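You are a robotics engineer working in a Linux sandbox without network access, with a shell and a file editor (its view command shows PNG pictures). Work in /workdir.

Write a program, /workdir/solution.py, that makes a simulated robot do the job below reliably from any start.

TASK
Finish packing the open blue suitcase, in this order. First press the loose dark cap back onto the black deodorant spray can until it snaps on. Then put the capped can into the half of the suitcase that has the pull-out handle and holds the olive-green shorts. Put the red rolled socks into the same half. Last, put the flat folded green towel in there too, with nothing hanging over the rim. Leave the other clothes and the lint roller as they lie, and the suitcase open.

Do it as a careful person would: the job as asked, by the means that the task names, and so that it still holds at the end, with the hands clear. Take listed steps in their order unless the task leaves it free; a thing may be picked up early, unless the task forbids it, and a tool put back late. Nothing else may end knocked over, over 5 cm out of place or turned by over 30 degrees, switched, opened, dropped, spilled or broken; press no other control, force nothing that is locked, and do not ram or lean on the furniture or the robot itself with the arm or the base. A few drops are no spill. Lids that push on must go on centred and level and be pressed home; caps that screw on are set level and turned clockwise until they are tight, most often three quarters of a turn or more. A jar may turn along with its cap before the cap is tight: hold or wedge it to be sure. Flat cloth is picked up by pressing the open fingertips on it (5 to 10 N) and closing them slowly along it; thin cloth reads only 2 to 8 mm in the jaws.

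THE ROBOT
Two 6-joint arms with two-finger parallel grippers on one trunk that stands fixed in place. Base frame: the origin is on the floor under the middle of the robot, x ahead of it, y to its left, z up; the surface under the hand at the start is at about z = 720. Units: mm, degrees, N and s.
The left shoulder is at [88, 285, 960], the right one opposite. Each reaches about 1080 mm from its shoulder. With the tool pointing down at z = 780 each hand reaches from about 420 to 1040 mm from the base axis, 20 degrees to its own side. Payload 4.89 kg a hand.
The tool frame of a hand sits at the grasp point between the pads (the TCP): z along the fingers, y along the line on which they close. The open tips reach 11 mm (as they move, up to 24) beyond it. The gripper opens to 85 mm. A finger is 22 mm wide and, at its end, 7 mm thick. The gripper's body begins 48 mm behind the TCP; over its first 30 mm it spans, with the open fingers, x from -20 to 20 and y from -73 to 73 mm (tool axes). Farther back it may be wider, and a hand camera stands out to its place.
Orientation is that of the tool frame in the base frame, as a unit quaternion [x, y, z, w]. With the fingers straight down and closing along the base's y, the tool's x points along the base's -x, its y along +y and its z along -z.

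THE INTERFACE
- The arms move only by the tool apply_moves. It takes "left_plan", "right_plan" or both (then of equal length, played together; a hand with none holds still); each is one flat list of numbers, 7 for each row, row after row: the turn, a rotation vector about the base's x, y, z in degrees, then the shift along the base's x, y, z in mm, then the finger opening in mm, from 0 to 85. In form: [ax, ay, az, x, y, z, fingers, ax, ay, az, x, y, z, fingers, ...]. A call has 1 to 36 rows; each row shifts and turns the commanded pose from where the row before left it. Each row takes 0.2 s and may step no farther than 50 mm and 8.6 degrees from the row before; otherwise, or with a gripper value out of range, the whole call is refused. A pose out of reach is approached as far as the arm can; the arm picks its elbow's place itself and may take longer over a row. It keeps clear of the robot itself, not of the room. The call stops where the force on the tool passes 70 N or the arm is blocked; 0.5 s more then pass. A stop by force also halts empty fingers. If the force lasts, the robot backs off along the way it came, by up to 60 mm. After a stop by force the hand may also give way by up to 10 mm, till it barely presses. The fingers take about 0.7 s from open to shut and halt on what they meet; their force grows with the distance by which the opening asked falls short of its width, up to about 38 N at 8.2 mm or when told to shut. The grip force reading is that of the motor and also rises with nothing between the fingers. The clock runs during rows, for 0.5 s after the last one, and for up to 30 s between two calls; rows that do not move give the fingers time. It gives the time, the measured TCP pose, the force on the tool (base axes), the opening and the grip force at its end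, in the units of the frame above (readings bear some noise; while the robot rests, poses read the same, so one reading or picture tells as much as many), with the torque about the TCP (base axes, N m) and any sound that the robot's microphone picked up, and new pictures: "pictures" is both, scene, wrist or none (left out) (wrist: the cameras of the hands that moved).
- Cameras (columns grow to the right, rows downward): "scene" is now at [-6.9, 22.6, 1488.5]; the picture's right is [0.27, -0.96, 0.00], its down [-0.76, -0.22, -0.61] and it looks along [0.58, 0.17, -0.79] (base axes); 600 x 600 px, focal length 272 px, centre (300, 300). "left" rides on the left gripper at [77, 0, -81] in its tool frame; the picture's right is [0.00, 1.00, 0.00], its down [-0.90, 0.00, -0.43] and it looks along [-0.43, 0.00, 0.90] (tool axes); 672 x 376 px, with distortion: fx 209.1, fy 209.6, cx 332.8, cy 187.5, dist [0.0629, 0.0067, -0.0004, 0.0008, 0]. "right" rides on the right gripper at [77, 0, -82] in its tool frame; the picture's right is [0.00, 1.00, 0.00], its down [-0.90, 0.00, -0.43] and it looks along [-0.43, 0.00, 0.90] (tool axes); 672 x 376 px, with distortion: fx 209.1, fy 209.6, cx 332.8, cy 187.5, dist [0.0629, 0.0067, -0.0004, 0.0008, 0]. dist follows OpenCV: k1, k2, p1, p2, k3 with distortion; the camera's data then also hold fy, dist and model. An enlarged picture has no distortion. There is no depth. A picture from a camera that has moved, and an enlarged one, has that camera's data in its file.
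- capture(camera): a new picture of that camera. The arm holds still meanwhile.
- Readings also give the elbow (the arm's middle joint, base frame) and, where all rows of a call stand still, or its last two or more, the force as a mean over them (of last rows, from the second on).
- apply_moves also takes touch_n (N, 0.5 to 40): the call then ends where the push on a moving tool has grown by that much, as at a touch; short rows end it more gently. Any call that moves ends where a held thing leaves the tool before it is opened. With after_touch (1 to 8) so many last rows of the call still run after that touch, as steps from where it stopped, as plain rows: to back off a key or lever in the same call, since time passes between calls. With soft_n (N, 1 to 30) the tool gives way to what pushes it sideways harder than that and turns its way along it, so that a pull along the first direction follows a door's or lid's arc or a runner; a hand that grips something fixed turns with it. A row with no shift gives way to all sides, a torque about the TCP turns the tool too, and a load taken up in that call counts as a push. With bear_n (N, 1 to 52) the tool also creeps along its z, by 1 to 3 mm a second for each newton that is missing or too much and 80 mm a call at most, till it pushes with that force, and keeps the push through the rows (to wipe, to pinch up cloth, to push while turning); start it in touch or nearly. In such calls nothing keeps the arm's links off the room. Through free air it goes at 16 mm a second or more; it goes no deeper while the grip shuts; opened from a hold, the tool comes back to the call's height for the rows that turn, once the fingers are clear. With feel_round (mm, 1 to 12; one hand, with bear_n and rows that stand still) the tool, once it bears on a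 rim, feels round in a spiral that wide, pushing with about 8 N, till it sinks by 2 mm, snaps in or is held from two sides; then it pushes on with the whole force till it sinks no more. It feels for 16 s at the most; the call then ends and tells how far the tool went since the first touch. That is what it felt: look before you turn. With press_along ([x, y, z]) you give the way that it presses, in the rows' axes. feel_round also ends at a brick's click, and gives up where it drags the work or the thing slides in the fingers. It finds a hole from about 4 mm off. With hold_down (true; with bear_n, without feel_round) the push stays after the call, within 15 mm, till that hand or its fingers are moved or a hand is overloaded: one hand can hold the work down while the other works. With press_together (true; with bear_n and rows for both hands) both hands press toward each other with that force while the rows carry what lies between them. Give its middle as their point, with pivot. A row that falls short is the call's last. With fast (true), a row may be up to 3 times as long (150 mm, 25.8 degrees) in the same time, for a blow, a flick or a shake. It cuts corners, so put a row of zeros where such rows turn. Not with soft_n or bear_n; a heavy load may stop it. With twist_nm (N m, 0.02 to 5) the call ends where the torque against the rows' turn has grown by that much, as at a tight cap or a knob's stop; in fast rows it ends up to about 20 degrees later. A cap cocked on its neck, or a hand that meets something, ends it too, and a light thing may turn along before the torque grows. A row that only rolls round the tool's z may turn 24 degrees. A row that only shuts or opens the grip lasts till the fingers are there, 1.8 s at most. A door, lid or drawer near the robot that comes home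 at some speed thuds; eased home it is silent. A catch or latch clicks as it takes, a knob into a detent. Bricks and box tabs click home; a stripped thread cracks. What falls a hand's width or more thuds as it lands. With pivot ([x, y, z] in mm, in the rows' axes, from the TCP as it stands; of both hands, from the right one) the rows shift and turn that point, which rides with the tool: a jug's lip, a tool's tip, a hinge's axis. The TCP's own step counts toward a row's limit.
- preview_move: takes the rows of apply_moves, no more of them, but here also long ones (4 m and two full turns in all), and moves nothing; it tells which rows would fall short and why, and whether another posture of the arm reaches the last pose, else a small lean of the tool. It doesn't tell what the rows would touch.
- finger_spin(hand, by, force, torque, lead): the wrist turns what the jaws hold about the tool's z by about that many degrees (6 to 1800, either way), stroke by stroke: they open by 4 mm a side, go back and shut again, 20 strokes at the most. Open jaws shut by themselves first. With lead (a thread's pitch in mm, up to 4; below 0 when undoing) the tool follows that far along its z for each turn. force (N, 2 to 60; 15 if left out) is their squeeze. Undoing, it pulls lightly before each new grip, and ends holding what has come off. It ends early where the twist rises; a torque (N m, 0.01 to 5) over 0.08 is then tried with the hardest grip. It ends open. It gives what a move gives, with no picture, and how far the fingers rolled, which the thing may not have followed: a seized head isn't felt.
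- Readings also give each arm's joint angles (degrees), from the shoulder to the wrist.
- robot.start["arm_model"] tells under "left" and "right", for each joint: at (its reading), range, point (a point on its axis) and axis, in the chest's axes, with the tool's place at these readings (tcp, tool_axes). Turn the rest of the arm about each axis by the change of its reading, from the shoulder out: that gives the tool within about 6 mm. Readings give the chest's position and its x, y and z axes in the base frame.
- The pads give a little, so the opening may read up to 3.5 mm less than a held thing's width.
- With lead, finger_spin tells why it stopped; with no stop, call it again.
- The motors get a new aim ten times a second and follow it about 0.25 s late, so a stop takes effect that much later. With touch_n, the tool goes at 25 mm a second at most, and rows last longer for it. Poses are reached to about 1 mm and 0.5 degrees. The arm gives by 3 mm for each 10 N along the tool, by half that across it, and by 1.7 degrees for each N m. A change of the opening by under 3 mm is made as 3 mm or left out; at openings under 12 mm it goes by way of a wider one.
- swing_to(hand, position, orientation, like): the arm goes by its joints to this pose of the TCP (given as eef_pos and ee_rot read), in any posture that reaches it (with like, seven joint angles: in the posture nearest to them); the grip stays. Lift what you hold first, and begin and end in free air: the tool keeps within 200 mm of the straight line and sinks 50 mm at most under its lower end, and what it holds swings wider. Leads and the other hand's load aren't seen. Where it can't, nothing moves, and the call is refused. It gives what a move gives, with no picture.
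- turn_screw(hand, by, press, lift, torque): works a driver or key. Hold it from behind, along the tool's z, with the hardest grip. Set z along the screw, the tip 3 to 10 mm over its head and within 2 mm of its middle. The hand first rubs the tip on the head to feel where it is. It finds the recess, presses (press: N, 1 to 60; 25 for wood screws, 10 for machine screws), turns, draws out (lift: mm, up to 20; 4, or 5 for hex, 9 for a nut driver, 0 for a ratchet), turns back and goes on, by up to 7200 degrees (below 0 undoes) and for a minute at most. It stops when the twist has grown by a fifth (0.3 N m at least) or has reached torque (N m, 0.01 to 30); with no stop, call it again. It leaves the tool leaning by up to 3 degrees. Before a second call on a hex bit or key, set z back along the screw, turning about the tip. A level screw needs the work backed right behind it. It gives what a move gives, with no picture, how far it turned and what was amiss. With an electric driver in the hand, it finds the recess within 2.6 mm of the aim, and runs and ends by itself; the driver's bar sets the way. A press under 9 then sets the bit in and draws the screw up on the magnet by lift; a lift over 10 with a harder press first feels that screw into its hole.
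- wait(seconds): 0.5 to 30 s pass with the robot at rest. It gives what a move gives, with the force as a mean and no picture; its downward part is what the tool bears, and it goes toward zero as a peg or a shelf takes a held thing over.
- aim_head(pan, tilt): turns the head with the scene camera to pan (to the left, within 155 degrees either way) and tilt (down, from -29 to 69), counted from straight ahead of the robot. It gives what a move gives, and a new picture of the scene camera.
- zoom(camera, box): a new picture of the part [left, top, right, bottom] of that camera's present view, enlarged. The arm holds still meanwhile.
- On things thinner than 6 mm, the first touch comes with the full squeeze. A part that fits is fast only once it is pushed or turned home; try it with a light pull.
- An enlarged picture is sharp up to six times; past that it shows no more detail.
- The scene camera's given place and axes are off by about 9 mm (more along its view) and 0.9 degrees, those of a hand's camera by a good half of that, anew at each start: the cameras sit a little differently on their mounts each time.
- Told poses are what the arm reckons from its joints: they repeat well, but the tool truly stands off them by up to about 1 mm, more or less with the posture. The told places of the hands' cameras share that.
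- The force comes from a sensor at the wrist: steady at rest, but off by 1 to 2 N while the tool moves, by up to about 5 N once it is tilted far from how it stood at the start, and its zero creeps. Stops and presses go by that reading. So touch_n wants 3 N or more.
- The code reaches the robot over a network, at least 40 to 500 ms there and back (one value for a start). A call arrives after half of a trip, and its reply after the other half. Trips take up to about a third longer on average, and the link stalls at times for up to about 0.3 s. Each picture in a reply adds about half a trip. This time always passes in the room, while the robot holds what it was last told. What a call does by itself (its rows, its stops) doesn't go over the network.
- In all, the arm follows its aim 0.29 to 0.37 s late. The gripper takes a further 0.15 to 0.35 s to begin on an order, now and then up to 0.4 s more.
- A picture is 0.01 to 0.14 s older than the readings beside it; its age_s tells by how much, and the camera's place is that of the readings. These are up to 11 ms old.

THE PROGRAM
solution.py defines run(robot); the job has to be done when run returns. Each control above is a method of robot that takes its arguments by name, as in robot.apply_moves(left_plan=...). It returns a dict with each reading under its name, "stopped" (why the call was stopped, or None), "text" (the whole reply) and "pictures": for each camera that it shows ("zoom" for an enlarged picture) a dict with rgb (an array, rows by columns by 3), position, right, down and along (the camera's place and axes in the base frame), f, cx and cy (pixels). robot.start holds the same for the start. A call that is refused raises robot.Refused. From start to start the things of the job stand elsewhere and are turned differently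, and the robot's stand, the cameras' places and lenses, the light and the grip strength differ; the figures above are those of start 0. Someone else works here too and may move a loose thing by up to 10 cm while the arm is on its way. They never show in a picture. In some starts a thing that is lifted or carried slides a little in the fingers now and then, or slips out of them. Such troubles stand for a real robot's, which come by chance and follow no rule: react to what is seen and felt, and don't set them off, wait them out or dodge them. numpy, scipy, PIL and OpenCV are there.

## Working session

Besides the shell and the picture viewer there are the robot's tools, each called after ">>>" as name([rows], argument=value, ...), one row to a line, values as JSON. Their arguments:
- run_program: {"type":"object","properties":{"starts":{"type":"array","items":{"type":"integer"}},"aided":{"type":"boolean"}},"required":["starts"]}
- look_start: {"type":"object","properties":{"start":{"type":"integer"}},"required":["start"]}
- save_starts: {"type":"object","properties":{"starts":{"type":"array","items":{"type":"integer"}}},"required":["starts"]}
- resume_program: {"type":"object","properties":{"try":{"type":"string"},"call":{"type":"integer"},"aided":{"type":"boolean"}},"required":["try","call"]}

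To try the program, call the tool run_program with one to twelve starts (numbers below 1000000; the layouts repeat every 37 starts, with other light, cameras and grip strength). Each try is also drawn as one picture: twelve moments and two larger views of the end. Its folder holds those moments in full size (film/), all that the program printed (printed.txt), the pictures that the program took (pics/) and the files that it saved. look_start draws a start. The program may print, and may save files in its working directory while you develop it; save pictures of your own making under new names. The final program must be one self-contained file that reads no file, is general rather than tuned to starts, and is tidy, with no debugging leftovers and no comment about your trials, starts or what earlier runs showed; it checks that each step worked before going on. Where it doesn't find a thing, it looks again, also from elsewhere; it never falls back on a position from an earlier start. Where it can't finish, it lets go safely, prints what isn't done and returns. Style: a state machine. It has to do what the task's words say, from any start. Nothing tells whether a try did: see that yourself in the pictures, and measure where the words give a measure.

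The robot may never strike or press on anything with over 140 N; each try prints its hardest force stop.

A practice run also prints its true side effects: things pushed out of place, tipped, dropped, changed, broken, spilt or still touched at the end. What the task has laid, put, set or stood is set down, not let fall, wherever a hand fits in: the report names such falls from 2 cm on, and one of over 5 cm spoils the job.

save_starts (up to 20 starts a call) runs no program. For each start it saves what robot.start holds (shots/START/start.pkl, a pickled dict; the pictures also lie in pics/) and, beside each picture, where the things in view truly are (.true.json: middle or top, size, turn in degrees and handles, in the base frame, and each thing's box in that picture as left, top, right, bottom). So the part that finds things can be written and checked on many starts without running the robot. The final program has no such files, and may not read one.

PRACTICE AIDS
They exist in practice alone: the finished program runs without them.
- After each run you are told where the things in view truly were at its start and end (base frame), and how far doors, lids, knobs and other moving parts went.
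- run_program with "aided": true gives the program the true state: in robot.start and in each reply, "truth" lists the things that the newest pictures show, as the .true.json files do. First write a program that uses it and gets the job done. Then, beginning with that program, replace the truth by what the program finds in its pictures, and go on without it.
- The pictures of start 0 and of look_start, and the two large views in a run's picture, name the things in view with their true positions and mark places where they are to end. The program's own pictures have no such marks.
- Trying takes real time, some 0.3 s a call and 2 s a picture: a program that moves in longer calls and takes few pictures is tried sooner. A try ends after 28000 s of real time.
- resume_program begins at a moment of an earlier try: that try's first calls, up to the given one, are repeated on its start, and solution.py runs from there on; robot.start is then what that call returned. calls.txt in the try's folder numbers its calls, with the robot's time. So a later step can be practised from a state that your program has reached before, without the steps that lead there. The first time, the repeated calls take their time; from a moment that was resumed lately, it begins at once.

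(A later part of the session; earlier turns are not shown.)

```bash
cd /workdir && ls && wc -l solution.py src/*.py && cat build.sh
```

```text
__pycache__
build.sh
dev
pics
runs
shots
solution.py
src
start0
tmp
tools_a.py
tools_b.py
  1505 solution.py
    88 src/a_head.py
   219 src/b_arm.py
   126 src/c_room.py
   274 src/d_picture.py
   313 src/e_eyes.py
   102 src/f_plan.py
   383 src/g_job.py
  3010 total
#!/bin/bash
cd /workdir
cat src/[a-h]_*.py > solution.py
[ "$1" = dev ] && cat ${2:-} dev/logwrap.py >> solution.py </dev/null
python3 -m py_compile solution.py && wc -l solution.py
```

```bash
cd /workdir && cat src/g_job.py
```

```text
# ---------------------------------------------------------------- the job

class State(Enum):
    SURVEY = auto()
    SIZE_UP = auto()
    STAND_CAN = auto()
    PROBE_CAP = auto()
    TURN_CAP = auto()
    TAKE_CAP = auto()
    SEAT_CAP = auto()
    PRESS_CAP = auto()
    PACK_CAN = auto()
    PACK_SOCKS = auto()
    TAKE_TOWEL = auto()
    LAY_TOWEL = auto()
    INSPECT = auto()
    DONE = auto()


# The steps of the job and their states; after a setback a step starts over from its first state.
STEPS = (
    ("look over the table", (State.SURVEY,)),
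    ("cap the can and pack it", (State.SIZE_UP, State.STAND_CAN, State.PROBE_CAP, State.TURN_CAP, State.TAKE_CAP,
                                 State.SEAT_CAP, State.PRESS_CAP, State.PACK_CAN)),
    ("pack the socks", (State.PACK_SOCKS,)),
    ("pack the towel", (State.TAKE_TOWEL, State.LAY_TOWEL, State.INSPECT)),
)
MOST_VISITS = 30                # to one state
MOST_REPEATS = 5                # of one setback, slips aside

CAN_BED, SOCKS_BED, TOWEL_BED = (175.0, -10.0), (180.0, 130.0), 30.0    # along and across the half
CAP_OPENING, TOWEL_OPENING = 62.0, 56.0
LEAST_ROOM = 3.0                # round the hand at a grasp


class Job:
    def __init__(self, robot):
        self.link = Link(robot)
        self.eyes = Eyes(self.link)
        self.troubles = Failed, robot.Refused
        self.visits, self.setbacks, self.bumps = Counter(), Counter(), Counter()
        self.move = None
        self.cap_in_doubt = False       # whether it may stand on its head

    def run(self):
        state = State.SURVEY
        while state is not State.DONE:
            step = next(index for index, (_, states) in enumerate(STEPS) if state in states)
            self.visits[state] += 1
            if self.visits[state] > MOST_VISITS or MOST_REPEATS in self.setbacks.values():
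                print("Not done:", "; ".join(name for name, _ in STEPS[step:]))
                break
            try:
                state = getattr(self, state.name.lower())()
            except self.troubles as trouble:
                print(f"{state.name}: {trouble}")
                if isinstance(trouble, Slipped):
                    self.eyes.lose(trouble.name, trouble.place)
                else:
                    self.setbacks[state, str(trouble)] += 1
                    if self.move:
                        self.move.arm.missed.append(self.move.grasp)
                self.cap_in_doubt = state is not State.SURVEY
                self.safely(self.free_hand)
                state = STEPS[step][1][0]
        self.safely(self.link.park)

    def safely(self, action):
        try:
            action()
        except self.troubles as trouble:
            print(trouble)

    def free_hand(self):
        """Sets down what the working hand still holds, opens it and lifts it clear."""
        arm = self.link.arm
        if arm.holding:
            self.safely(lambda: self.put(*self.move.grasp))
        if arm.width < OPEN - 20.0:
            arm.let_go(arm.width + 15.0)
        arm.go(at_height(arm.place, max(arm.place[2], TRAVEL_Z)), step=25.0)

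    # Touching things, taking them and putting them down.

    def planner(self, name):
        """A planner that keeps the hand off all but the named thing."""
        others = [thing for other, thing in self.eyes.seen.items() if other not in (name, "towel")]
        return Planner(self.link.arms, self.eyes.half, sum((thing.posts() for thing in others), self.eyes.clutter))

    def touch(self, name, way=np.zeros(3)):
        """Lowers the shut fingertips on a thing's top, set to draw it this way; tells whether the top is felt."""
        thing = self.eyes.seen[name]
        spot = Thing(thing.top - 7.0 * way, UP if thing.upright else way)
        slants = (0.0,) if spot.upright else (90.0, -90.0, 70.0, -70.0)
        self.move = self.planner(name).move(spot, [Grip(0.0, slant, 0.0, tip_reach(0.0)) for slant in slants], [spot])
        arm, (place, axes) = self.link.use(self.move.arm), self.move.grasp
        arm.fingers(0.0)
        arm.travel(place + 20.0 * UP, axes)
        return arm.feel_to(place - 14.0 * UP, 3.5, 4.0)

    def make_room(self, name):
        """Draws a thing away from what hems it in, with the fingertips on its top; never toward the table's edge."""
        thing, half, planner = self.eyes.seen[name], self.eyes.half, self.planner(name)
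        turns = (90, 270) if name == "cap" and not thing.upright else range(0, 360, 30)
        ways = [way for way in (heading(azimuth(thing.axis) + turn) for turn in turns)
                if way @ heading(half.yaw) > -0.1 or not half.near_edge(thing.centre)]
        way = max(ways, key=lambda way: planner.room_round(thing.shifted(20.0 * way)))
        if not self.touch(name, way):
            raise Failed(f"the top of the {name} was not felt")
        arm = self.link.arm
        arm.drag(42.0 * way, 5.0)
        arm.go(arm.place + 40.0 * UP, step=20.0)
        self.eyes.seen[name] = thing.shifted(30.0 * way)
        self.eyes.find(name)

    def close_in(self, name, grips, goals):
        """Brings the open fingers round a thing, looking again on the way; after a bump it wants more room."""
        for attempt in range(7):
            thing = self.eyes.seen[name]
            self.move = self.planner(name).move(thing, grips, goals or [thing])
            wanted = LEAST_ROOM + 5.0 * self.bumps[name] if attempt < 2 else -1.0
            if self.move.room < wanted and not (name == "can" and thing.upright):
                self.make_room(name)
                continue
            place, axes = self.move.grasp
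            arm, near = self.link.use(self.move.arm), approach(place, axes)
            arm.opening = self.move.grip.opening
            arm.travel(at_height(near, max(near[2] + 80.0, TRAVEL_Z - 25.0)), axes)
            if self.eyes.check(name, 110.0) > 6.0:
                continue
            if not arm.feel_to(near, 4.0):
                if self.eyes.check(name) > 6.0:
                    continue
                place = place + at_height(self.eyes.seen[name].centre - thing.centre, 0.0)
                for force in (4.0, 8.0):
                    if not arm.feel_to(place, force) or np.linalg.norm(arm.place - place) < 10.0:
                        return
            self.bumps[name] += 1
            raise Failed(f"the hand met something beside the {name}")
        raise Failed(f"the hand could not get round the {name}")

    def pick(self, name, grips, goals=None):
        """Grips a thing so that it can be put down at one of the goals, and lifts it, away from the table's edge."""
        self.close_in(name, grips, goals)
        arm, half, thing = self.link.arm, self.eyes.half, self.eyes.seen[name]
        width, squeeze = 2.0 * thing.shape.radius, 6.0 if thing.shape is CAP else 15.0
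        arm.fingers(width - squeeze)
        if not width - 5.0 < arm.width < width + 6.0:
            raise Failed(f"the fingers did not close round the {name}")
        arm.holding = (name, width - 0.78 * squeeze)
        self.move.grasp = (arm.place, self.move.grasp[1])
        if arm.feel_to(arm.place + 35.0 * UP, 8.0):
            arm.go(self.move.grasp[0])
            arm.let_go(self.move.grip.opening)
            raise Failed(f"the {name} does not come free")
        above = at_height(arm.place, max(TRAVEL_Z, RIM_Z + 95.0 + thing.top[2] - thing.centre[2]))
        inland = above + 110.0 * heading(half.yaw)
        slanting = half.near_edge(thing.centre) and self.planner(name).clear_way(arm, thing, inland)
        arm.go(inland if slanting else above, step=30.0)

    def put(self, place, axes):
        """Carries the held thing to a pose, turning it once it is within the rim; sets it down and backs off."""
        arm, half = self.link.arm, self.eyes.half
        way = np.linspace(arm.place, at_height(place, arm.place[2]), 30)
        turn_from = next((spot for spot in way if half.holds(spot, 45.0)), arm.place)
        arm.follow([(turn_from, None), (at_height(place, max(turn_from[2] - 50.0, TRAVEL_Z)), axes)], 35.0)
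        arm.travel(place + 100.0 * UP, axes, step=30.0)
        if not arm.feel_to(place - 30.0 * UP, 4.5):
            raise Failed("nothing was felt to set it down on")
        if arm.place[2] > place[2] + 12.0:
            arm.feel_to(place, 10.0)
        arm.let_go(min(self.move.grip.opening, arm.width + 20.0))
        near = approach(arm.place, axes)
        arm.follow([(near, None), (at_height(near, max(near[2], TRAVEL_Z)), None)], 25.0)

    def transfer(self, name, grips, goals):
        """Takes a thing to one of the goals and gives it as it is seen there."""
        if not goals:
            raise Failed(f"there is no free place for the {name}")
        self.pick(name, grips, goals)
        self.put(*self.move.release)
        self.eyes.seen[name] = self.move.goal
        return self.eyes.find(name)

    def stays_put(self, name, state):
        """Whether a thing that this state has failed to lay in its bed, time and again, lies in the half anyway."""
        failures = sum(count for (where, _), count in self.setbacks.items() if where is state)
        return failures >= MOST_REPEATS - 2 and self.eyes.half.holds(self.eyes.seen[name].spine())

    # The states; each gives the next one.

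    def survey(self):
        self.eyes.survey()
        return State.SIZE_UP

    def size_up(self):
        can = self.eyes.find("can")
        if can.shape is CAPPED_CAN:
            self.eyes.seen.pop("cap", None)
            if self.link.snapped:
                return State.PACK_CAN
        if not can.upright:
            return State.STAND_CAN
        if can.shape is CAPPED_CAN:
            return State.PRESS_CAP
        cap = self.eyes.find("cap")
        self.link.heard.clear()
        if not cap.upright:
            return State.TURN_CAP
        return State.PROBE_CAP if self.cap_in_doubt else State.TAKE_CAP

    def stand_can(self):
        can = self.eyes.seen["can"]
        places = self.eyes.free_places(can.centre)
        goals = [Thing(place + can.shape.length / 2.0 * UP, UP, can.shape) for place in places]
        grips = [Grip(opening, slant, -10.0, short) for opening, short in ((75.0, 3.0), (62.0, 10.0))
                 for slant in (65.0, 50.0)]
        if not self.transfer("can", grips, goals).upright:
            raise Failed("the can did not stay standing")
        return State.SIZE_UP

    def probe_cap(self):
        cap = self.eyes.seen["cap"]
        closed = self.touch("cap")
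        self.link.arm.go(self.link.arm.place + 60.0 * UP, step=20.0)
        cap.axis, self.cap_in_doubt = UP if closed else -UP, False
        return State.TAKE_CAP if closed else State.TURN_CAP

    def turn_cap(self):
        """Stands a lying cap up, or lays down one that stands on its head."""
        cap = self.eyes.seen["cap"]
        places = self.eyes.free_places(cap.centre)
        if cap.upright:
            goals = [Thing(place + RADIUS * UP, heading(way), CAP) for place in places for way in range(0, 360, 45)]
        else:
            goals = [Thing(place + CAP_HEIGHT / 2.0 * UP, UP, CAP) for place in places]
        grips = [Grip(CAP_OPENING, slant + 90.0 * cap.upright, 0.0, 7.0) for slant in (60.0, 50.0, 68.0)]
        if goals and not cap.upright and self.planner("cap").move(cap, grips, goals).room < 0.0:
            cap.axis = -cap.axis
        self.cap_in_doubt = True
        self.transfer("cap", grips, goals)
        return State.SIZE_UP

    def take_cap(self):
        grips = [Grip(CAP_OPENING, slant, 8.5) for slant in (0.0, -14.0, -26.0)]
        self.pick("cap", grips)
        return State.SEAT_CAP

    def seat_cap(self):
        arm, (grasp, axes) = self.move.arm, self.move.grasp
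        can = self.eyes.find("can")
        if not (can.upright and can.shape is BARE_CAN):
            raise Failed("the can no longer stands ready")
        grip_height = grasp[2] - self.eyes.half.floor(self.eyes.seen["cap"].centre)
        seat = can.centre + (BODY_HEIGHT - BARE_HEIGHT / 2.0 + grip_height) * UP
        self.link.use(arm).travel(seat + 70.0 * UP, axes)
        arm.settle(seat + 65.0 * UP, axes)
        touched = arm.feel_to(seat - 10.0 * UP, 3.5, 4.0)
        if not self.link.snapped and not (touched and arm.place[2] - seat[2] < 11.0):
            arm.go(seat + 80.0 * UP, step=15.0)
            raise Failed("the cap did not come down on its seat")
        arm.let_go(CAP_OPENING + 8.0)
        arm.go(seat + 75.0 * UP, step=25.0)
        return State.PRESS_CAP

    def press_cap(self):
        can = self.eyes.find("can")
        if not (can.upright and can.shape is CAPPED_CAN):
            raise Failed("the cap does not sit on the can")
        if not self.touch("can"):
            raise Failed("the cap's top was not felt")
        arm = self.link.arm
        for force in (10.0, 20.0, 30.0, 41.0, 52.0):
            if not self.link.snapped:
                arm.bear(force, 7)
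        arm.go(arm.place + 45.0 * UP, step=15.0)
        if not self.link.snapped:
            raise Failed("the cap did not snap on")
        return State.SIZE_UP

    def pack_can(self):
        if self.stays_put("can", State.PACK_CAN):
            return State.PACK_SOCKS
        if self.eyes.seen["can"].upright:
            grips = [Grip(OPEN, slant) for slant in (65.0, 55.0, 45.0)]
        else:
            grips = [Grip(opening, slant, 0.0, short) for opening, short in ((75.0, 2.0), (62.0, 10.0))
                     for slant in (90.0, -90.0)]
        can = self.transfer("can", grips, self.planner("can").beds(CAPPED_CAN, *CAN_BED, CAPPED_HEIGHT / 2.0))
        if not (self.link.snapped and can.shape is CAPPED_CAN and self.eyes.half.holds(can.spine())):
            raise Failed("the can does not lie capped in the suitcase")
        return State.PACK_SOCKS

    def pack_socks(self):
        self.eyes.find("socks")
        if self.stays_put("socks", State.PACK_SOCKS):
            return State.TAKE_TOWEL
        grips = [Grip(80.0, slant) for slant in (90.0, 75.0, 105.0)]
        socks = self.transfer("socks", grips, self.planner("socks").beds(SOCKS, *SOCKS_BED))
        if not self.eyes.half.holds(socks.spine()):
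            raise Failed("the socks do not lie in the suitcase")
        return State.TAKE_TOWEL

    def take_towel(self):
        towel = self.eyes.find("towel")
        by_edge = towel.flat and self.visits[State.TAKE_TOWEL] <= 3
        place, axes = self.over_towel_edge() if by_edge else self.over_towel_middle()
        arm = self.link.arm
        arm.feel_to(place, 4.0, 3.0)
        arm.bear(9.0 if by_edge else 6.0, 4, list(range(52, -1, -4)) + [0] * 4)
        self.link.call("wait", seconds=0.8)
        if arm.width < (6.3 if by_edge else 2.0):
            arm.let_go(TOWEL_OPENING)
            raise Failed("the fingers did not pinch enough of the towel")
        arm.holding = ("towel", 1.2)
        self.move = Move(arm, Grip(45.0), (arm.place, axes))
        middle = self.eyes.seen["towel"].centre if by_edge else place
        arm.follow([(at_height(place + 0.2 * (middle - place), arm.place[2] + 100.0), None),
                    (at_height(middle, 1150.0), tool_axes(180.0))], 25.0)
        return State.LAY_TOWEL

    def over_towel_edge(self):
        """Brings the fingers astride the flat towel's outer short edge, to catch both layers; gives their pose."""
        arm = self.link.arm
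        for _ in range(4):
            towel = self.eyes.seen["towel"]
            outward = towel.axis * math.copysign(1.0, towel.axis[1] * arm.side)
            place = towel.centre + (TOWEL_SIZE[0] / 2.0 - 18.0) * outward
            axes = turned(np.cross(outward, UP), -9.0) @ tool_axes(azimuth(outward) + 90.0 * arm.side)
            arm.opening = TOWEL_OPENING
            arm.travel(place + 110.0 * UP, axes)
            if self.eyes.check("towel") < 8.0:
                arm.feel_to(place + 45.0 * UP, 4.0)
                return place, axes
        raise Failed("the towel does not stay in one place")

    def over_towel_middle(self):
        """Brings the fingers over the rumpled towel, clear of the walls and the packed things; gives their pose."""
        towel, half, planner = self.eyes.seen["towel"], self.eyes.half, self.planner("towel")
        places = towel.places[::11]
        cover = (np.linalg.norm(places[:, None] - places, axis=-1) < 40.0).mean(axis=1)
        gaps = half.level_gap(places, planner.posts) - 30.0 * (half.floor(places) == SHORTS_Z)
        off_middle = np.linalg.norm(places - towel.centre, axis=1)
        place = places[(cover / cover.max() + np.minimum(gaps / 50.0, 1.0) - off_middle / 600.0).argmax()]
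        spot = Thing(at_height(place, half.floor(place) + 20.0), UP)
        move = planner.move(spot, [Grip(TOWEL_OPENING)], [spot])
        arm = self.link.use(move.arm)
        arm.opening = move.grip.opening
        arm.travel(at_height(place, RIM_Z + 50.0), move.grasp[1])
        return spot.centre - 15.0 * UP, move.grasp[1]

    def lay_towel(self):
        """Lets the hanging towel's end down on the half's far side and lays it out toward the arm's own side."""
        arm, half = self.link.arm, self.eyes.half

        def point(across, z):
            return half.point(TOWEL_BED, arm.side * across, z)

        upright = tool_axes(180.0)
        reaching = turned(heading(180.0 + 20.0 * arm.side), 25.0 * arm.side) @ upright
        lined_up = point(np.clip(arm.side * half.local(arm.place)[1], 0.0, 400.0), 1180.0)
        arm.follow([(lined_up, None), (point(-115.0, 1160.0), reaching)], 35.0)
        arm.follow([(point(-125.0, 1062.0), None), (point(-80.0, 1000.0), None), (point(20.0, 888.0), upright),
                    (point(70.0, 837.0), None)], 15.0)
        arm.feel_to(point(122.0, 785.0), 6.0)
        arm.let_go(45.0)
        arm.go(at_height(arm.place, TRAVEL_Z))
        self.eyes.lose("towel", point(0.0, 0.0))
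        return State.INSPECT

    def inspect(self):
        picture = self.eyes.overview()
        half = self.eyes.half
        towel = patch(picture, "green", half.point(0.0, 0.0), 400.0)
        if area(towel) < 8000.0 or not half.holds(towel, -3.0):
            raise Failed("the towel does not lie wholly within the rim")
        return State.DONE


def run(robot):
    Job(robot).run()
```

```bash
cd /workdir && ./build.sh && rm -rf tmp/src_051 && cp -r src tmp/src_051 && cp solution.py tmp/solution_051.py && diff tmp/solution_045.py solution.py; awk 'length>120' solution.py | wc -l
```

```text
1505 solution.py
1286c1286
<         """Carries the held thing to a pose, turning it over the suitcase if it can; sets it down and backs off."""
---
>         """Carries the held thing to a pose, turning it once it is within the rim; sets it down and backs off."""
1288,1291c1288,1290
<         turn_at = next((spot for spot in np.linspace(arm.place, at_height(place, arm.place[2]), 30)
<                         if half.holds(spot, 90.0) and min(arm.ease(spot, arm.axes), arm.ease(spot, axes)) > 10.0),
<                        arm.place)
<         arm.follow([(turn_at, None), (at_height(turn_at, max(turn_at[2] - 50.0, TRAVEL_Z)), axes)], 35.0)
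---
>         way = np.linspace(arm.place, at_height(place, arm.place[2]), 30)
>         turn_from = next((spot for spot in way if half.holds(spot, 45.0)), arm.place)
>         arm.follow([(turn_from, None), (at_height(place, max(turn_from[2] - 50.0, TRAVEL_Z)), axes)], 35.0)
0
```

>>> run_program(starts=[1083,1084,1085,1086,1087,1088,1089,1090,1091,1092,1093,1094])

```text
start 1083: the program ran to its end; ended at 255 s after 107 calls; force stops 0; side effects: none; picture: runs/051_start1083/film.png
truly, at the start (base frame, mm): deodorant can middle [345.0, 131.0, 797.0], turned 53.0 degrees; suitcase middle [611.0, -134.0, 780.0], turned -90.0 degrees; clean rolled socks middle [800.0, 120.0, 748.0]; folded towel middle [452.0, 650.0, 725.0], its own corners [[557.0, 801.0, 723.0], [549.0, 799.0, 729.0], [550.0, 501.0, 728.0], [553.0, 503.0, 723.0]], 53% lying open; dirt-bike t-shirt middle [639.0, 327.0, 726.0], its own corners (two of the hem, then the upper outer ends) [[329.0, 272.0, 731.0], [328.0, 269.0, 727.0], [828.0, 295.0, 725.0], [808.0, 421.0, 732.0]], the middle of its top edge [908.0, 373.0, 722.0], 51% lying open; lint roller middle [555.0, 208.0, 745.0], turned -86.0 degrees; grey lint roller roll middle [632.0, 213.0, 748.0], turned to -0.7 degrees (shut 0.0, open 360.0); olive shorts middle [431.0, -106.0, 770.0], its own corners (two of the hem, then the upper outer ends) [[358.0, 11.0, 792.0], [358.0, -207.0, 756.0], [516.0, -184.0, 747.0], [473.0, 26.0, 747.0]], the middle of its top edge [474.0, -105.0, 747.0], 27% lying open; baggage label middle [628.0, 67.0, 816.0], its own corners [[597.0, 66.0, 794.0], [668.0, 69.0, 798.0], [637.0, 67.0, 829.0], [614.0, 67.0, 835.0]], 24% lying open; suitcase pull handle middle [507.0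, -148.0, 734.0], slid to 0.0 (shut 0.0, open 400.0); lid middle [450.0, 110.0, 741.0], turned -90.0 degrees; third lock dial middle [457.0, 52.0, 782.0], turned to 252.0 degrees (shut 0.0, open 324.0); second lock dial middle [443.0, 52.0, 782.0], turned to 72.0 degrees (shut 0.0, open 324.0); first lock dial middle [428.0, 52.0, 782.0], turned to 144.0 degrees (shut 0.0, open 324.0)
truly, at the end (base frame, mm): deodorant can middle [785.0, -163.0, 770.0], turned -180.0 degrees; suitcase middle [611.0, -134.0, 780.0], turned -90.0 degrees; clean rolled socks middle [791.0, -19.0, 774.0]; folded towel middle [646.0, -130.0, 756.0], its own corners [[727.0, 4.0, 749.0], [731.0, 23.0, 750.0], [746.0, -245.0, 755.0], [744.0, -237.0, 749.0]], 45% lying open; lock-side suitcase hook middle [455.0, -760.0, 815.0], turned to 90.0 degrees (shut 0.0, open 90.0); suitcase lid middle [612.0, -553.0, 750.0], turned to 180.0 degrees (shut 0.0, open 180.0)
truly, parts that move: grey lint roller roll turns from 0 (shut) to 360 (open) degrees: -0.7 at the start, -0.7 to -0.7 on the way, -0.7 at the end; suitcase pull handle slides from 0 (shut) to 400 (open) mm: 0 at the start, 0 to 0 on the way, 0 at the end; third lock dial turns from 0 (shut) to 324 (open) degrees: 252 at the start, 252 to 252 on the way, 252 at the end; second lock dial turns from 0 (shut) to 324 (open) degrees: 72 at the start, 72 to 72 on the way, 72 at the end; first lock dial turns from 0 (shut) to 324 (open) degrees: 144 at the start, 144 to 144 on the way, 144 at the end; suitcase lid turns from 0 (shut) to 180 (open) degrees: 180 at the start, 180 to 180 on the way, 180 at the end; pull handle release button slides from 0 (shut) to 4 (open) mm: -0 at the start, -0 to -0 on the way, -0 at the end; lid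 inner wheel turns from 0 (shut) to 360 (open) degrees: 0 at the start, 0 to 0 on the way, 0 at the end

start 1084: the program ran to its end; ended at 343 s after 139 calls; force stops 0; side effects: none; picture: runs/051_start1084/film.png
truly, at the start (base frame, mm): deodorant can middle [285.0, 89.0, 797.0], turned 4.0 degrees; suitcase middle [561.0, -184.0, 780.0], turned -90.0 degrees; clean rolled socks middle [750.0, 70.0, 748.0]; folded towel middle [402.0, 600.0, 725.0], its own corners [[507.0, 751.0, 723.0], [499.0, 749.0, 729.0], [500.0, 451.0, 728.0], [503.0, 453.0, 723.0]], 53% lying open; baggage label middle [578.0, 17.0, 816.0], its own corners [[547.0, 16.0, 794.0], [618.0, 19.0, 798.0], [587.0, 17.0, 829.0], [564.0, 17.0, 835.0]], 24% lying open; lint roller middle [505.0, 158.0, 745.0], turned -86.0 degrees; grey lint roller roll middle [582.0, 163.0, 748.0], turned to -0.7 degrees (shut 0.0, open 360.0); third lock dial middle [407.0, 2.0, 782.0], turned to 252.0 degrees (shut 0.0, open 324.0); dirt-bike t-shirt middle [589.0, 277.0, 726.0], its own corners (two of the hem, then the upper outer ends) [[279.0, 222.0, 731.0], [278.0, 219.0, 727.0], [778.0, 245.0, 725.0], [758.0, 372.0, 732.0]], the middle of its top edge [858.0, 323.0, 722.0], 51% lying open; second lock dial middle [392.0, 2.0, 782.0], turned to 72.0 degrees (shut 0.0, open 324.0); first lock dial middle [378.0, 2.0, 782.0], turned to 144.0 degrees (shut 0.0, open 324.0); lid middle [400.0, 60.0, 741.0], turned -90.0 degrees; suitcase pull handle middle [457.0, -198.0, 734.0], slid to 0.0 (shut 0.0, open 400.0)
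truly, at the end (base frame, mm): deodorant can middle [735.0, -213.0, 770.0], turned 180.0 degrees; suitcase middle [561.0, -184.0, 780.0], turned -90.0 degrees; clean rolled socks middle [740.0, -65.0, 774.0]; folded towel middle [596.0, -181.0, 757.0], its own corners [[697.0, -74.0, 749.0], [663.0, -31.0, 749.0], [685.0, -321.0, 753.0], [689.0, -266.0, 749.0]], 43% lying open; lock-side suitcase hook middle [405.0, -810.0, 815.0], turned to 90.0 degrees (shut 0.0, open 90.0); suitcase lid middle [562.0, -603.0, 750.0], turned to 180.0 degrees (shut 0.0, open 180.0)
truly, parts that move: grey lint roller roll turns from 0 (shut) to 360 (open) degrees: -0.7 at the start, -0.7 to -0.7 on the way, -0.7 at the end; third lock dial turns from 0 (shut) to 324 (open) degrees: 252 at the start, 252 to 252 on the way, 252 at the end; second lock dial turns from 0 (shut) to 324 (open) degrees: 72 at the start, 72 to 72 on the way, 72 at the end; first lock dial turns from 0 (shut) to 324 (open) degrees: 144 at the start, 144 to 144 on the way, 144 at the end; suitcase pull handle slides from 0 (shut) to 400 (open) mm: 0 at the start, 0 to 0 on the way, 0 at the end; suitcase lid turns from 0 (shut) to 180 (open) degrees: 180 at the start, 180 to 180 on the way, 180 at the end; pull handle release button slides from 0 (shut) to 4 (open) mm: -0 at the start, -0 to -0 on the way, -0 at the end; lid inner wheel turns from 0 (shut) to 360 (open) degrees: 0 at the start, 0 to 0 on the way, 0 at the end
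PACK_CAN: the can slipped out of the fingers
PACK_CAN: the can slipped out of the fingers

start 1085: the program ran to its end; ended at 256 s after 108 calls; force stops 0; side effects: none; picture: runs/051_start1085/film.png
truly, at the start (base frame, mm): deodorant can middle [281.0, 124.0, 797.0], turned 162.0 degrees; suitcase middle [512.0, -134.0, 780.0], turned -90.0 degrees; clean rolled socks middle [700.0, 120.0, 748.0]; folded towel middle [352.0, 650.0, 725.0], its own corners [[457.0, 802.0, 723.0], [449.0, 799.0, 729.0], [450.0, 501.0, 728.0], [453.0, 503.0, 723.0]], 53% lying open; baggage label middle [528.0, 68.0, 816.0], its own corners [[497.0, 67.0, 794.0], [568.0, 69.0, 798.0], [537.0, 68.0, 829.0], [514.0, 67.0, 835.0]], 24% lying open; suitcase pull handle middle [407.0, -148.0, 734.0], slid to 0.0 (shut 0.0, open 400.0); olive shorts middle [331.0, -106.0, 770.0], its own corners (two of the hem, then the upper outer ends) [[258.0, 11.0, 792.0], [258.0, -207.0, 756.0], [416.0, -184.0, 747.0], [373.0, 26.0, 747.0]], the middle of its top edge [374.0, -105.0, 747.0], 27% lying open; grey lint roller roll middle [532.0, 213.0, 748.0], turned to -0.7 degrees (shut 0.0, open 360.0); lint roller middle [455.0, 208.0, 745.0], turned -86.0 degrees; second lock dial middle [342.0, 52.0, 782.0], turned to 72.0 degrees (shut 0.0, open 324.0); dirt-bike t-shirt middle [539.0, 327.0, 726.0], its own corners (two of the hem, then the upper outer ends) [[229.0, 272.0, 731.0], [228.0, 269.0, 727.0], [728.0, 295.0, 725.0], [708.0, 422.0, 732.0]], the middle of its top edge [808.0, 374.0, 722.0], 51% lying open; first lock dial middle [328.0, 52.0, 782.0], turned to 144.0 degrees (shut 0.0, open 324.0)
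truly, at the end (base frame, mm): deodorant can middle [691.0, -171.0, 770.0], turned -1.0 degrees; suitcase middle [512.0, -134.0, 780.0], turned -90.0 degrees; clean rolled socks middle [695.0, -18.0, 774.0]; folded towel middle [546.0, -128.0, 757.0], its own corners [[621.0, -81.0, 752.0], [628.0, 27.0, 749.0], [657.0, -263.0, 749.0], [654.0, -231.0, 749.0]], 45% lying open; lock-side suitcase hook middle [355.0, -760.0, 815.0], turned to 90.0 degrees (shut 0.0, open 90.0); suitcase lid middle [512.0, -553.0, 750.0], turned to 180.0 degrees (shut 0.0, open 180.0); wheel-side suitcase hook middle [710.0, -760.0, 815.0], turned to 90.0 degrees (shut 0.0, open 90.0)
truly, parts that move: suitcase pull handle slides from 0 (shut) to 400 (open) mm: 0 at the start, 0 to 0 on the way, 0 at the end; grey lint roller roll turns from 0 (shut) to 360 (open) degrees: -0.7 at the start, -0.7 to -0.7 on the way, -0.7 at the end; second lock dial turns from 0 (shut) to 324 (open) degrees: 72 at the start, 72 to 72 on the way, 72 at the end; first lock dial turns from 0 (shut) to 324 (open) degrees: 144 at the start, 144 to 144 on the way, 144 at the end; suitcase lid turns from 0 (shut) to 180 (open) degrees: 180 at the start, 180 to 180 on the way, 180 at the end; pull handle release button slides from 0 (shut) to 4 (open) mm: -0 at the start, -0 to -0 on the way, -0 at the end; third lock dial turns from 0 (shut) to 324 (open) degrees: 252 at the start, 252 to 252 on the way, 252 at the end; lid inner wheel turns from 0 (shut) to 360 (open) degrees: 0 at the start, 0 to 0 on the way, 0 at the end

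start 1086: the program ran to its end; ended at 265 s after 125 calls; force stops 0; side effects: none; picture: runs/051_start1086/film.png
truly, at the start (base frame, mm): deodorant can middle [229.0, 136.0, 797.0], turned 115.0 degrees; suitcase middle [511.0, -134.0, 780.0], turned -90.0 degrees; clean rolled socks middle [700.0, 120.0, 748.0]; folded towel middle [352.0, 650.0, 725.0], its own corners [[457.0, 801.0, 723.0], [449.0, 799.0, 729.0], [450.0, 501.0, 728.0], [453.0, 503.0, 723.0]], 53% lying open; dirt-bike t-shirt middle [539.0, 327.0, 726.0], its own corners (two of the hem, then the upper outer ends) [[229.0, 272.0, 731.0], [228.0, 269.0, 727.0], [728.0, 295.0, 725.0], [708.0, 422.0, 732.0]], the middle of its top edge [808.0, 373.0, 722.0], 51% lying open; baggage label middle [528.0, 67.0, 816.0], its own corners [[497.0, 66.0, 794.0], [568.0, 69.0, 798.0], [537.0, 67.0, 829.0], [514.0, 67.0, 835.0]], 24% lying open; back right wheel middle [822.0, -295.0, 754.0], turned to 0.0 degrees (shut 0.0, open 360.0); grey lint roller roll middle [532.0, 213.0, 748.0], turned to -0.7 degrees (shut 0.0, open 360.0); suitcase pull handle middle [407.0, -148.0, 734.0], slid to 0.0 (shut 0.0, open 400.0); lid inner castor middle [802.0, -395.0, 754.0], turned to 1.9 degrees (shut 0.0, open 360.0); flower-print t-shirt middle [716.0, 660.0, 739.0], its own corners (two of the hem, then the upper outer ends) [[741.0, 697.0, 727.0], [588.0, 736.0, 761.0], [625.0, 617.0, 742.0], [873.0, 687.0, 732.0]], the middle of its top edge [860.0, 597.0, 722.0], 22% lying open; lid inner wheel middle [822.0, -405.0, 754.0], turned to 0.0 degrees (shut 0.0, open 360.0); back left castor middle [802.0, 11.0, 754.0], turned to 2.2 degrees (shut 0.0, open 360.0); olive shorts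 middle [331.0, -106.0, 770.0], its own corners (two of the hem, then the upper outer ends) [[258.0, 11.0, 792.0], [258.0, -207.0, 756.0], [416.0, -184.0, 747.0], [373.0, 26.0, 747.0]], the middle of its top edge [374.0, -105.0, 747.0], 27% lying open; lint roller middle [455.0, 208.0, 745.0], turned -86.0 degrees; back left wheel middle [822.0, 1.0, 754.0], turned to -0.0 degrees (shut 0.0, open 360.0)
truly, at the end (base frame, mm): deodorant can middle [682.0, -162.0, 770.0], turned 0.0 degrees; suitcase middle [511.0, -134.0, 780.0], turned -90.0 degrees; clean rolled socks middle [694.0, -20.0, 774.0]; folded towel middle [530.0, -126.0, 759.0], its own corners [[624.0, -79.0, 749.0], [633.0, 28.0, 749.0], [640.0, -257.0, 768.0], [531.0, -197.0, 749.0]], 46% lying open; lock-side suitcase hook middle [355.0, -760.0, 815.0], turned to 90.0 degrees (shut 0.0, open 90.0); suitcase lid middle [512.0, -553.0, 750.0], turned to 180.0 degrees (shut 0.0, open 180.0); wheel-side suitcase hook middle [710.0, -760.0, 815.0], turned to 90.0 degrees (shut 0.0, open 90.0)
truly, parts that move: back right wheel turns from 0 (shut) to 360 (open) degrees: 0 at the start, 0 to 0 on the way, 0 at the end; grey lint roller roll turns from 0 (shut) to 360 (open) degrees: -0.7 at the start, -0.7 to -0.7 on the way, -0.7 at the end; suitcase pull handle slides from 0 (shut) to 400 (open) mm: 0 at the start, 0 to 0 on the way, 0 at the end; lid inner castor turns from 0 (shut) to 360 (open) degrees: 1.9 at the start, 1.9 to 2.5 on the way, 2.5 at the end; lid inner wheel turns from 0 (shut) to 360 (open) degrees: 0 at the start, 0 to 0 on the way, 0 at the end; back left castor turns from 0 (shut) to 360 (open) degrees: 2.2 at the start, 2.2 to 2.4 on the way, 2.4 at the end; back left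 wheel turns from 0 (shut) to 360 (open) degrees: -0 at the start, -0 to -0 on the way, -0 at the end; suitcase lid turns from 0 (shut) to 180 (open) degrees: 180 at the start, 180 to 180 on the way, 180 at the end
PACK_CAN: the can slipped out of the fingers

start 1087: the program ran to its end; ended at 298 s after 122 calls; force stops 0; side effects: none; picture: runs/051_start1087/film.png
truly, at the start (base frame, mm): deodorant can middle [324.0, 77.0, 797.0], turned -4.0 degrees; suitcase middle [562.0, -184.0, 780.0], turned -90.0 degrees; clean rolled socks middle [750.0, 70.0, 748.0]; folded towel middle [402.0, 600.0, 725.0], its own corners [[507.0, 752.0, 723.0], [499.0, 749.0, 729.0], [500.0, 451.0, 728.0], [503.0, 453.0, 723.0]], 53% lying open; grey lint roller roll middle [582.0, 163.0, 748.0], turned to -0.7 degrees (shut 0.0, open 360.0); dirt-bike t-shirt middle [589.0, 277.0, 726.0], its own corners (two of the hem, then the upper outer ends) [[279.0, 222.0, 731.0], [278.0, 219.0, 727.0], [778.0, 245.0, 725.0], [758.0, 372.0, 732.0]], the middle of its top edge [858.0, 324.0, 722.0], 51% lying open; lint roller middle [505.0, 158.0, 745.0], turned -86.0 degrees; baggage label middle [578.0, 18.0, 816.0], its own corners [[547.0, 17.0, 794.0], [618.0, 19.0, 798.0], [587.0, 18.0, 829.0], [564.0, 17.0, 835.0]], 24% lying open; olive shorts middle [381.0, -156.0, 770.0], its own corners (two of the hem, then the upper outer ends) [[308.0, -39.0, 792.0], [308.0, -257.0, 756.0], [466.0, -234.0, 747.0], [423.0, -24.0, 747.0]], the middle of its top edge [424.0, -155.0, 747.0], 27% lying open; suitcase pull handle middle [457.0, -198.0, 734.0], slid to 0.0 (shut 0.0, open 400.0); third lock dial middle [407.0, 2.0, 782.0], turned to 252.0 degrees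 (shut 0.0, open 324.0); lid middle [400.0, 60.0, 741.0], turned -90.0 degrees
truly, at the end (base frame, mm): deodorant can middle [722.0, -213.0, 770.0], turned 0.0 degrees; suitcase middle [562.0, -184.0, 780.0], turned -90.0 degrees; clean rolled socks middle [739.0, -66.0, 774.0]; folded towel middle [592.0, -185.0, 753.0], its own corners [[689.0, -56.0, 749.0], [683.0, -25.0, 749.0], [706.0, -315.0, 749.0], [646.0, -321.0, 749.0]], 52% lying open; lock-side suitcase hook middle [405.0, -810.0, 815.0], turned to 90.0 degrees (shut 0.0, open 90.0); suitcase lid middle [562.0, -603.0, 750.0], turned to 180.0 degrees (shut 0.0, open 180.0)
truly, parts that move: grey lint roller roll turns from 0 (shut) to 360 (open) degrees: -0.7 at the start, -0.7 to -0.7 on the way, -0.7 at the end; suitcase pull handle slides from 0 (shut) to 400 (open) mm: 0 at the start, 0 to 0 on the way, 0 at the end; third lock dial turns from 0 (shut) to 324 (open) degrees: 252 at the start, 252 to 252 on the way, 252 at the end; suitcase lid turns from 0 (shut) to 180 (open) degrees: 180 at the start, 180 to 180 on the way, 180 at the end; pull handle release button slides from 0 (shut) to 4 (open) mm: -0 at the start, -0 to -0 on the way, -0 at the end; first lock dial turns from 0 (shut) to 324 (open) degrees: 144 at the start, 144 to 144 on the way, 144 at the end; second lock dial turns from 0 (shut) to 324 (open) degrees: 72 at the start, 72 to 72 on the way, 72 at the end; back left castor turns from 0 (shut) to 360 (open) degrees: 2.3 at the start, 2.3 to 2.5 on the way, 2.5 at the end
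PACK_CAN: the can slipped out of the fingers

start 1088: the program ran to its end; ended at 327 s after 142 calls; force stops 0; side effects: none; picture: runs/051_start1088/film.png
truly, at the start (base frame, mm): deodorant can middle [324.0, 185.0, 797.0], turned 179.0 degrees; suitcase middle [561.0, -84.0, 780.0], turned -90.0 degrees; clean rolled socks middle [750.0, 170.0, 748.0]; folded towel middle [402.0, 700.0, 725.0], its own corners [[507.0, 851.0, 723.0], [499.0, 849.0, 729.0], [500.0, 551.0, 728.0], [503.0, 553.0, 723.0]], 53% lying open; baggage label middle [578.0, 117.0, 816.0], its own corners [[547.0, 116.0, 794.0], [618.0, 119.0, 798.0], [587.0, 117.0, 829.0], [564.0, 117.0, 835.0]], 24% lying open; olive shorts middle [381.0, -56.0, 770.0], its own corners (two of the hem, then the upper outer ends) [[308.0, 61.0, 792.0], [308.0, -157.0, 756.0], [466.0, -134.0, 747.0], [423.0, 76.0, 747.0]], the middle of its top edge [424.0, -55.0, 747.0], 27% lying open; suitcase pull handle middle [457.0, -98.0, 734.0], slid to 0.0 (shut 0.0, open 400.0); dirt-bike t-shirt middle [589.0, 377.0, 726.0], its own corners (two of the hem, then the upper outer ends) [[279.0, 322.0, 731.0], [278.0, 319.0, 727.0], [778.0, 345.0, 725.0], [758.0, 472.0, 732.0]], the middle of its top edge [858.0, 423.0, 722.0], 51% lying open; grey lint roller roll middle [582.0, 263.0, 748.0], turned to -0.7 degrees (shut 0.0, open 360.0); lint roller middle [506.0, 258.0, 745.0], turned -86.0 degrees; lid middle [400.0, 160.0, 741.0], turned -90.0 degrees; flower-print t-shirt middle [766.0, 710.0, 739.0], its own corners (two of the hem, then the upper outer ends) [[791.0, 747.0, 727.0], [638.0, 786.0, 761.0], [675.0, 667.0, 742.0], [923.0, 737.0, 732.0]], the middle of its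 top edge [910.0, 647.0, 722.0], 22% lying open; pull handle release button middle [275.0, -98.0, 734.0], slid to -0.0 (shut 0.0, open 4.0); back left castor middle [852.0, 61.0, 754.0], turned to 2.2 degrees (shut 0.0, open 360.0)
truly, at the end (base frame, mm): deodorant can middle [739.0, -112.0, 770.0], turned -180.0 degrees; suitcase middle [561.0, -84.0, 780.0], turned -90.0 degrees; clean rolled socks middle [744.0, 35.0, 774.0]; folded towel middle [593.0, -83.0, 756.0], its own corners [[697.0, 24.0, 749.0], [668.0, 71.0, 749.0], [704.0, -203.0, 750.0], [665.0, -159.0, 749.0]], 46% lying open; lock-side suitcase hook middle [405.0, -710.0, 815.0], turned to 90.0 degrees (shut 0.0, open 90.0); suitcase lid middle [562.0, -503.0, 750.0], turned to 180.0 degrees (shut 0.0, open 180.0); wheel-side suitcase hook middle [760.0, -710.0, 815.0], turned to 90.0 degrees (shut 0.0, open 90.0)
truly, parts that move: suitcase pull handle slides from 0 (shut) to 400 (open) mm: 0 at the start, 0 to 0 on the way, 0 at the end; grey lint roller roll turns from 0 (shut) to 360 (open) degrees: -0.7 at the start, -0.7 to -0.7 on the way, -0.7 at the end; pull handle release button slides from 0 (shut) to 4 (open) mm: -0 at the start, -0 to -0 on the way, -0 at the end; back left castor turns from 0 (shut) to 360 (open) degrees: 2.2 at the start, 2.2 to 2.7 on the way, 2.7 at the end; suitcase lid turns from 0 (shut) to 180 (open) degrees: 180 at the start, 180 to 180 on the way, 180 at the end; first lock dial turns from 0 (shut) to 324 (open) degrees: 144 at the start, 144 to 144 on the way, 144 at the end; second lock dial turns from 0 (shut) to 324 (open) degrees: 72 at the start, 72 to 72 on the way, 72 at the end; third lock dial turns from 0 (shut) to 324 (open) degrees: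 252 at the start, 252 to 252 on the way, 252 at the end
PACK_CAN: the can slipped out of the fingers
PACK_CAN: the can slipped out of the fingers

start 1089: the program ran to its end; ended at 254 s after 105 calls; force stops 0; side effects: none; picture: runs/051_start1089/film.png
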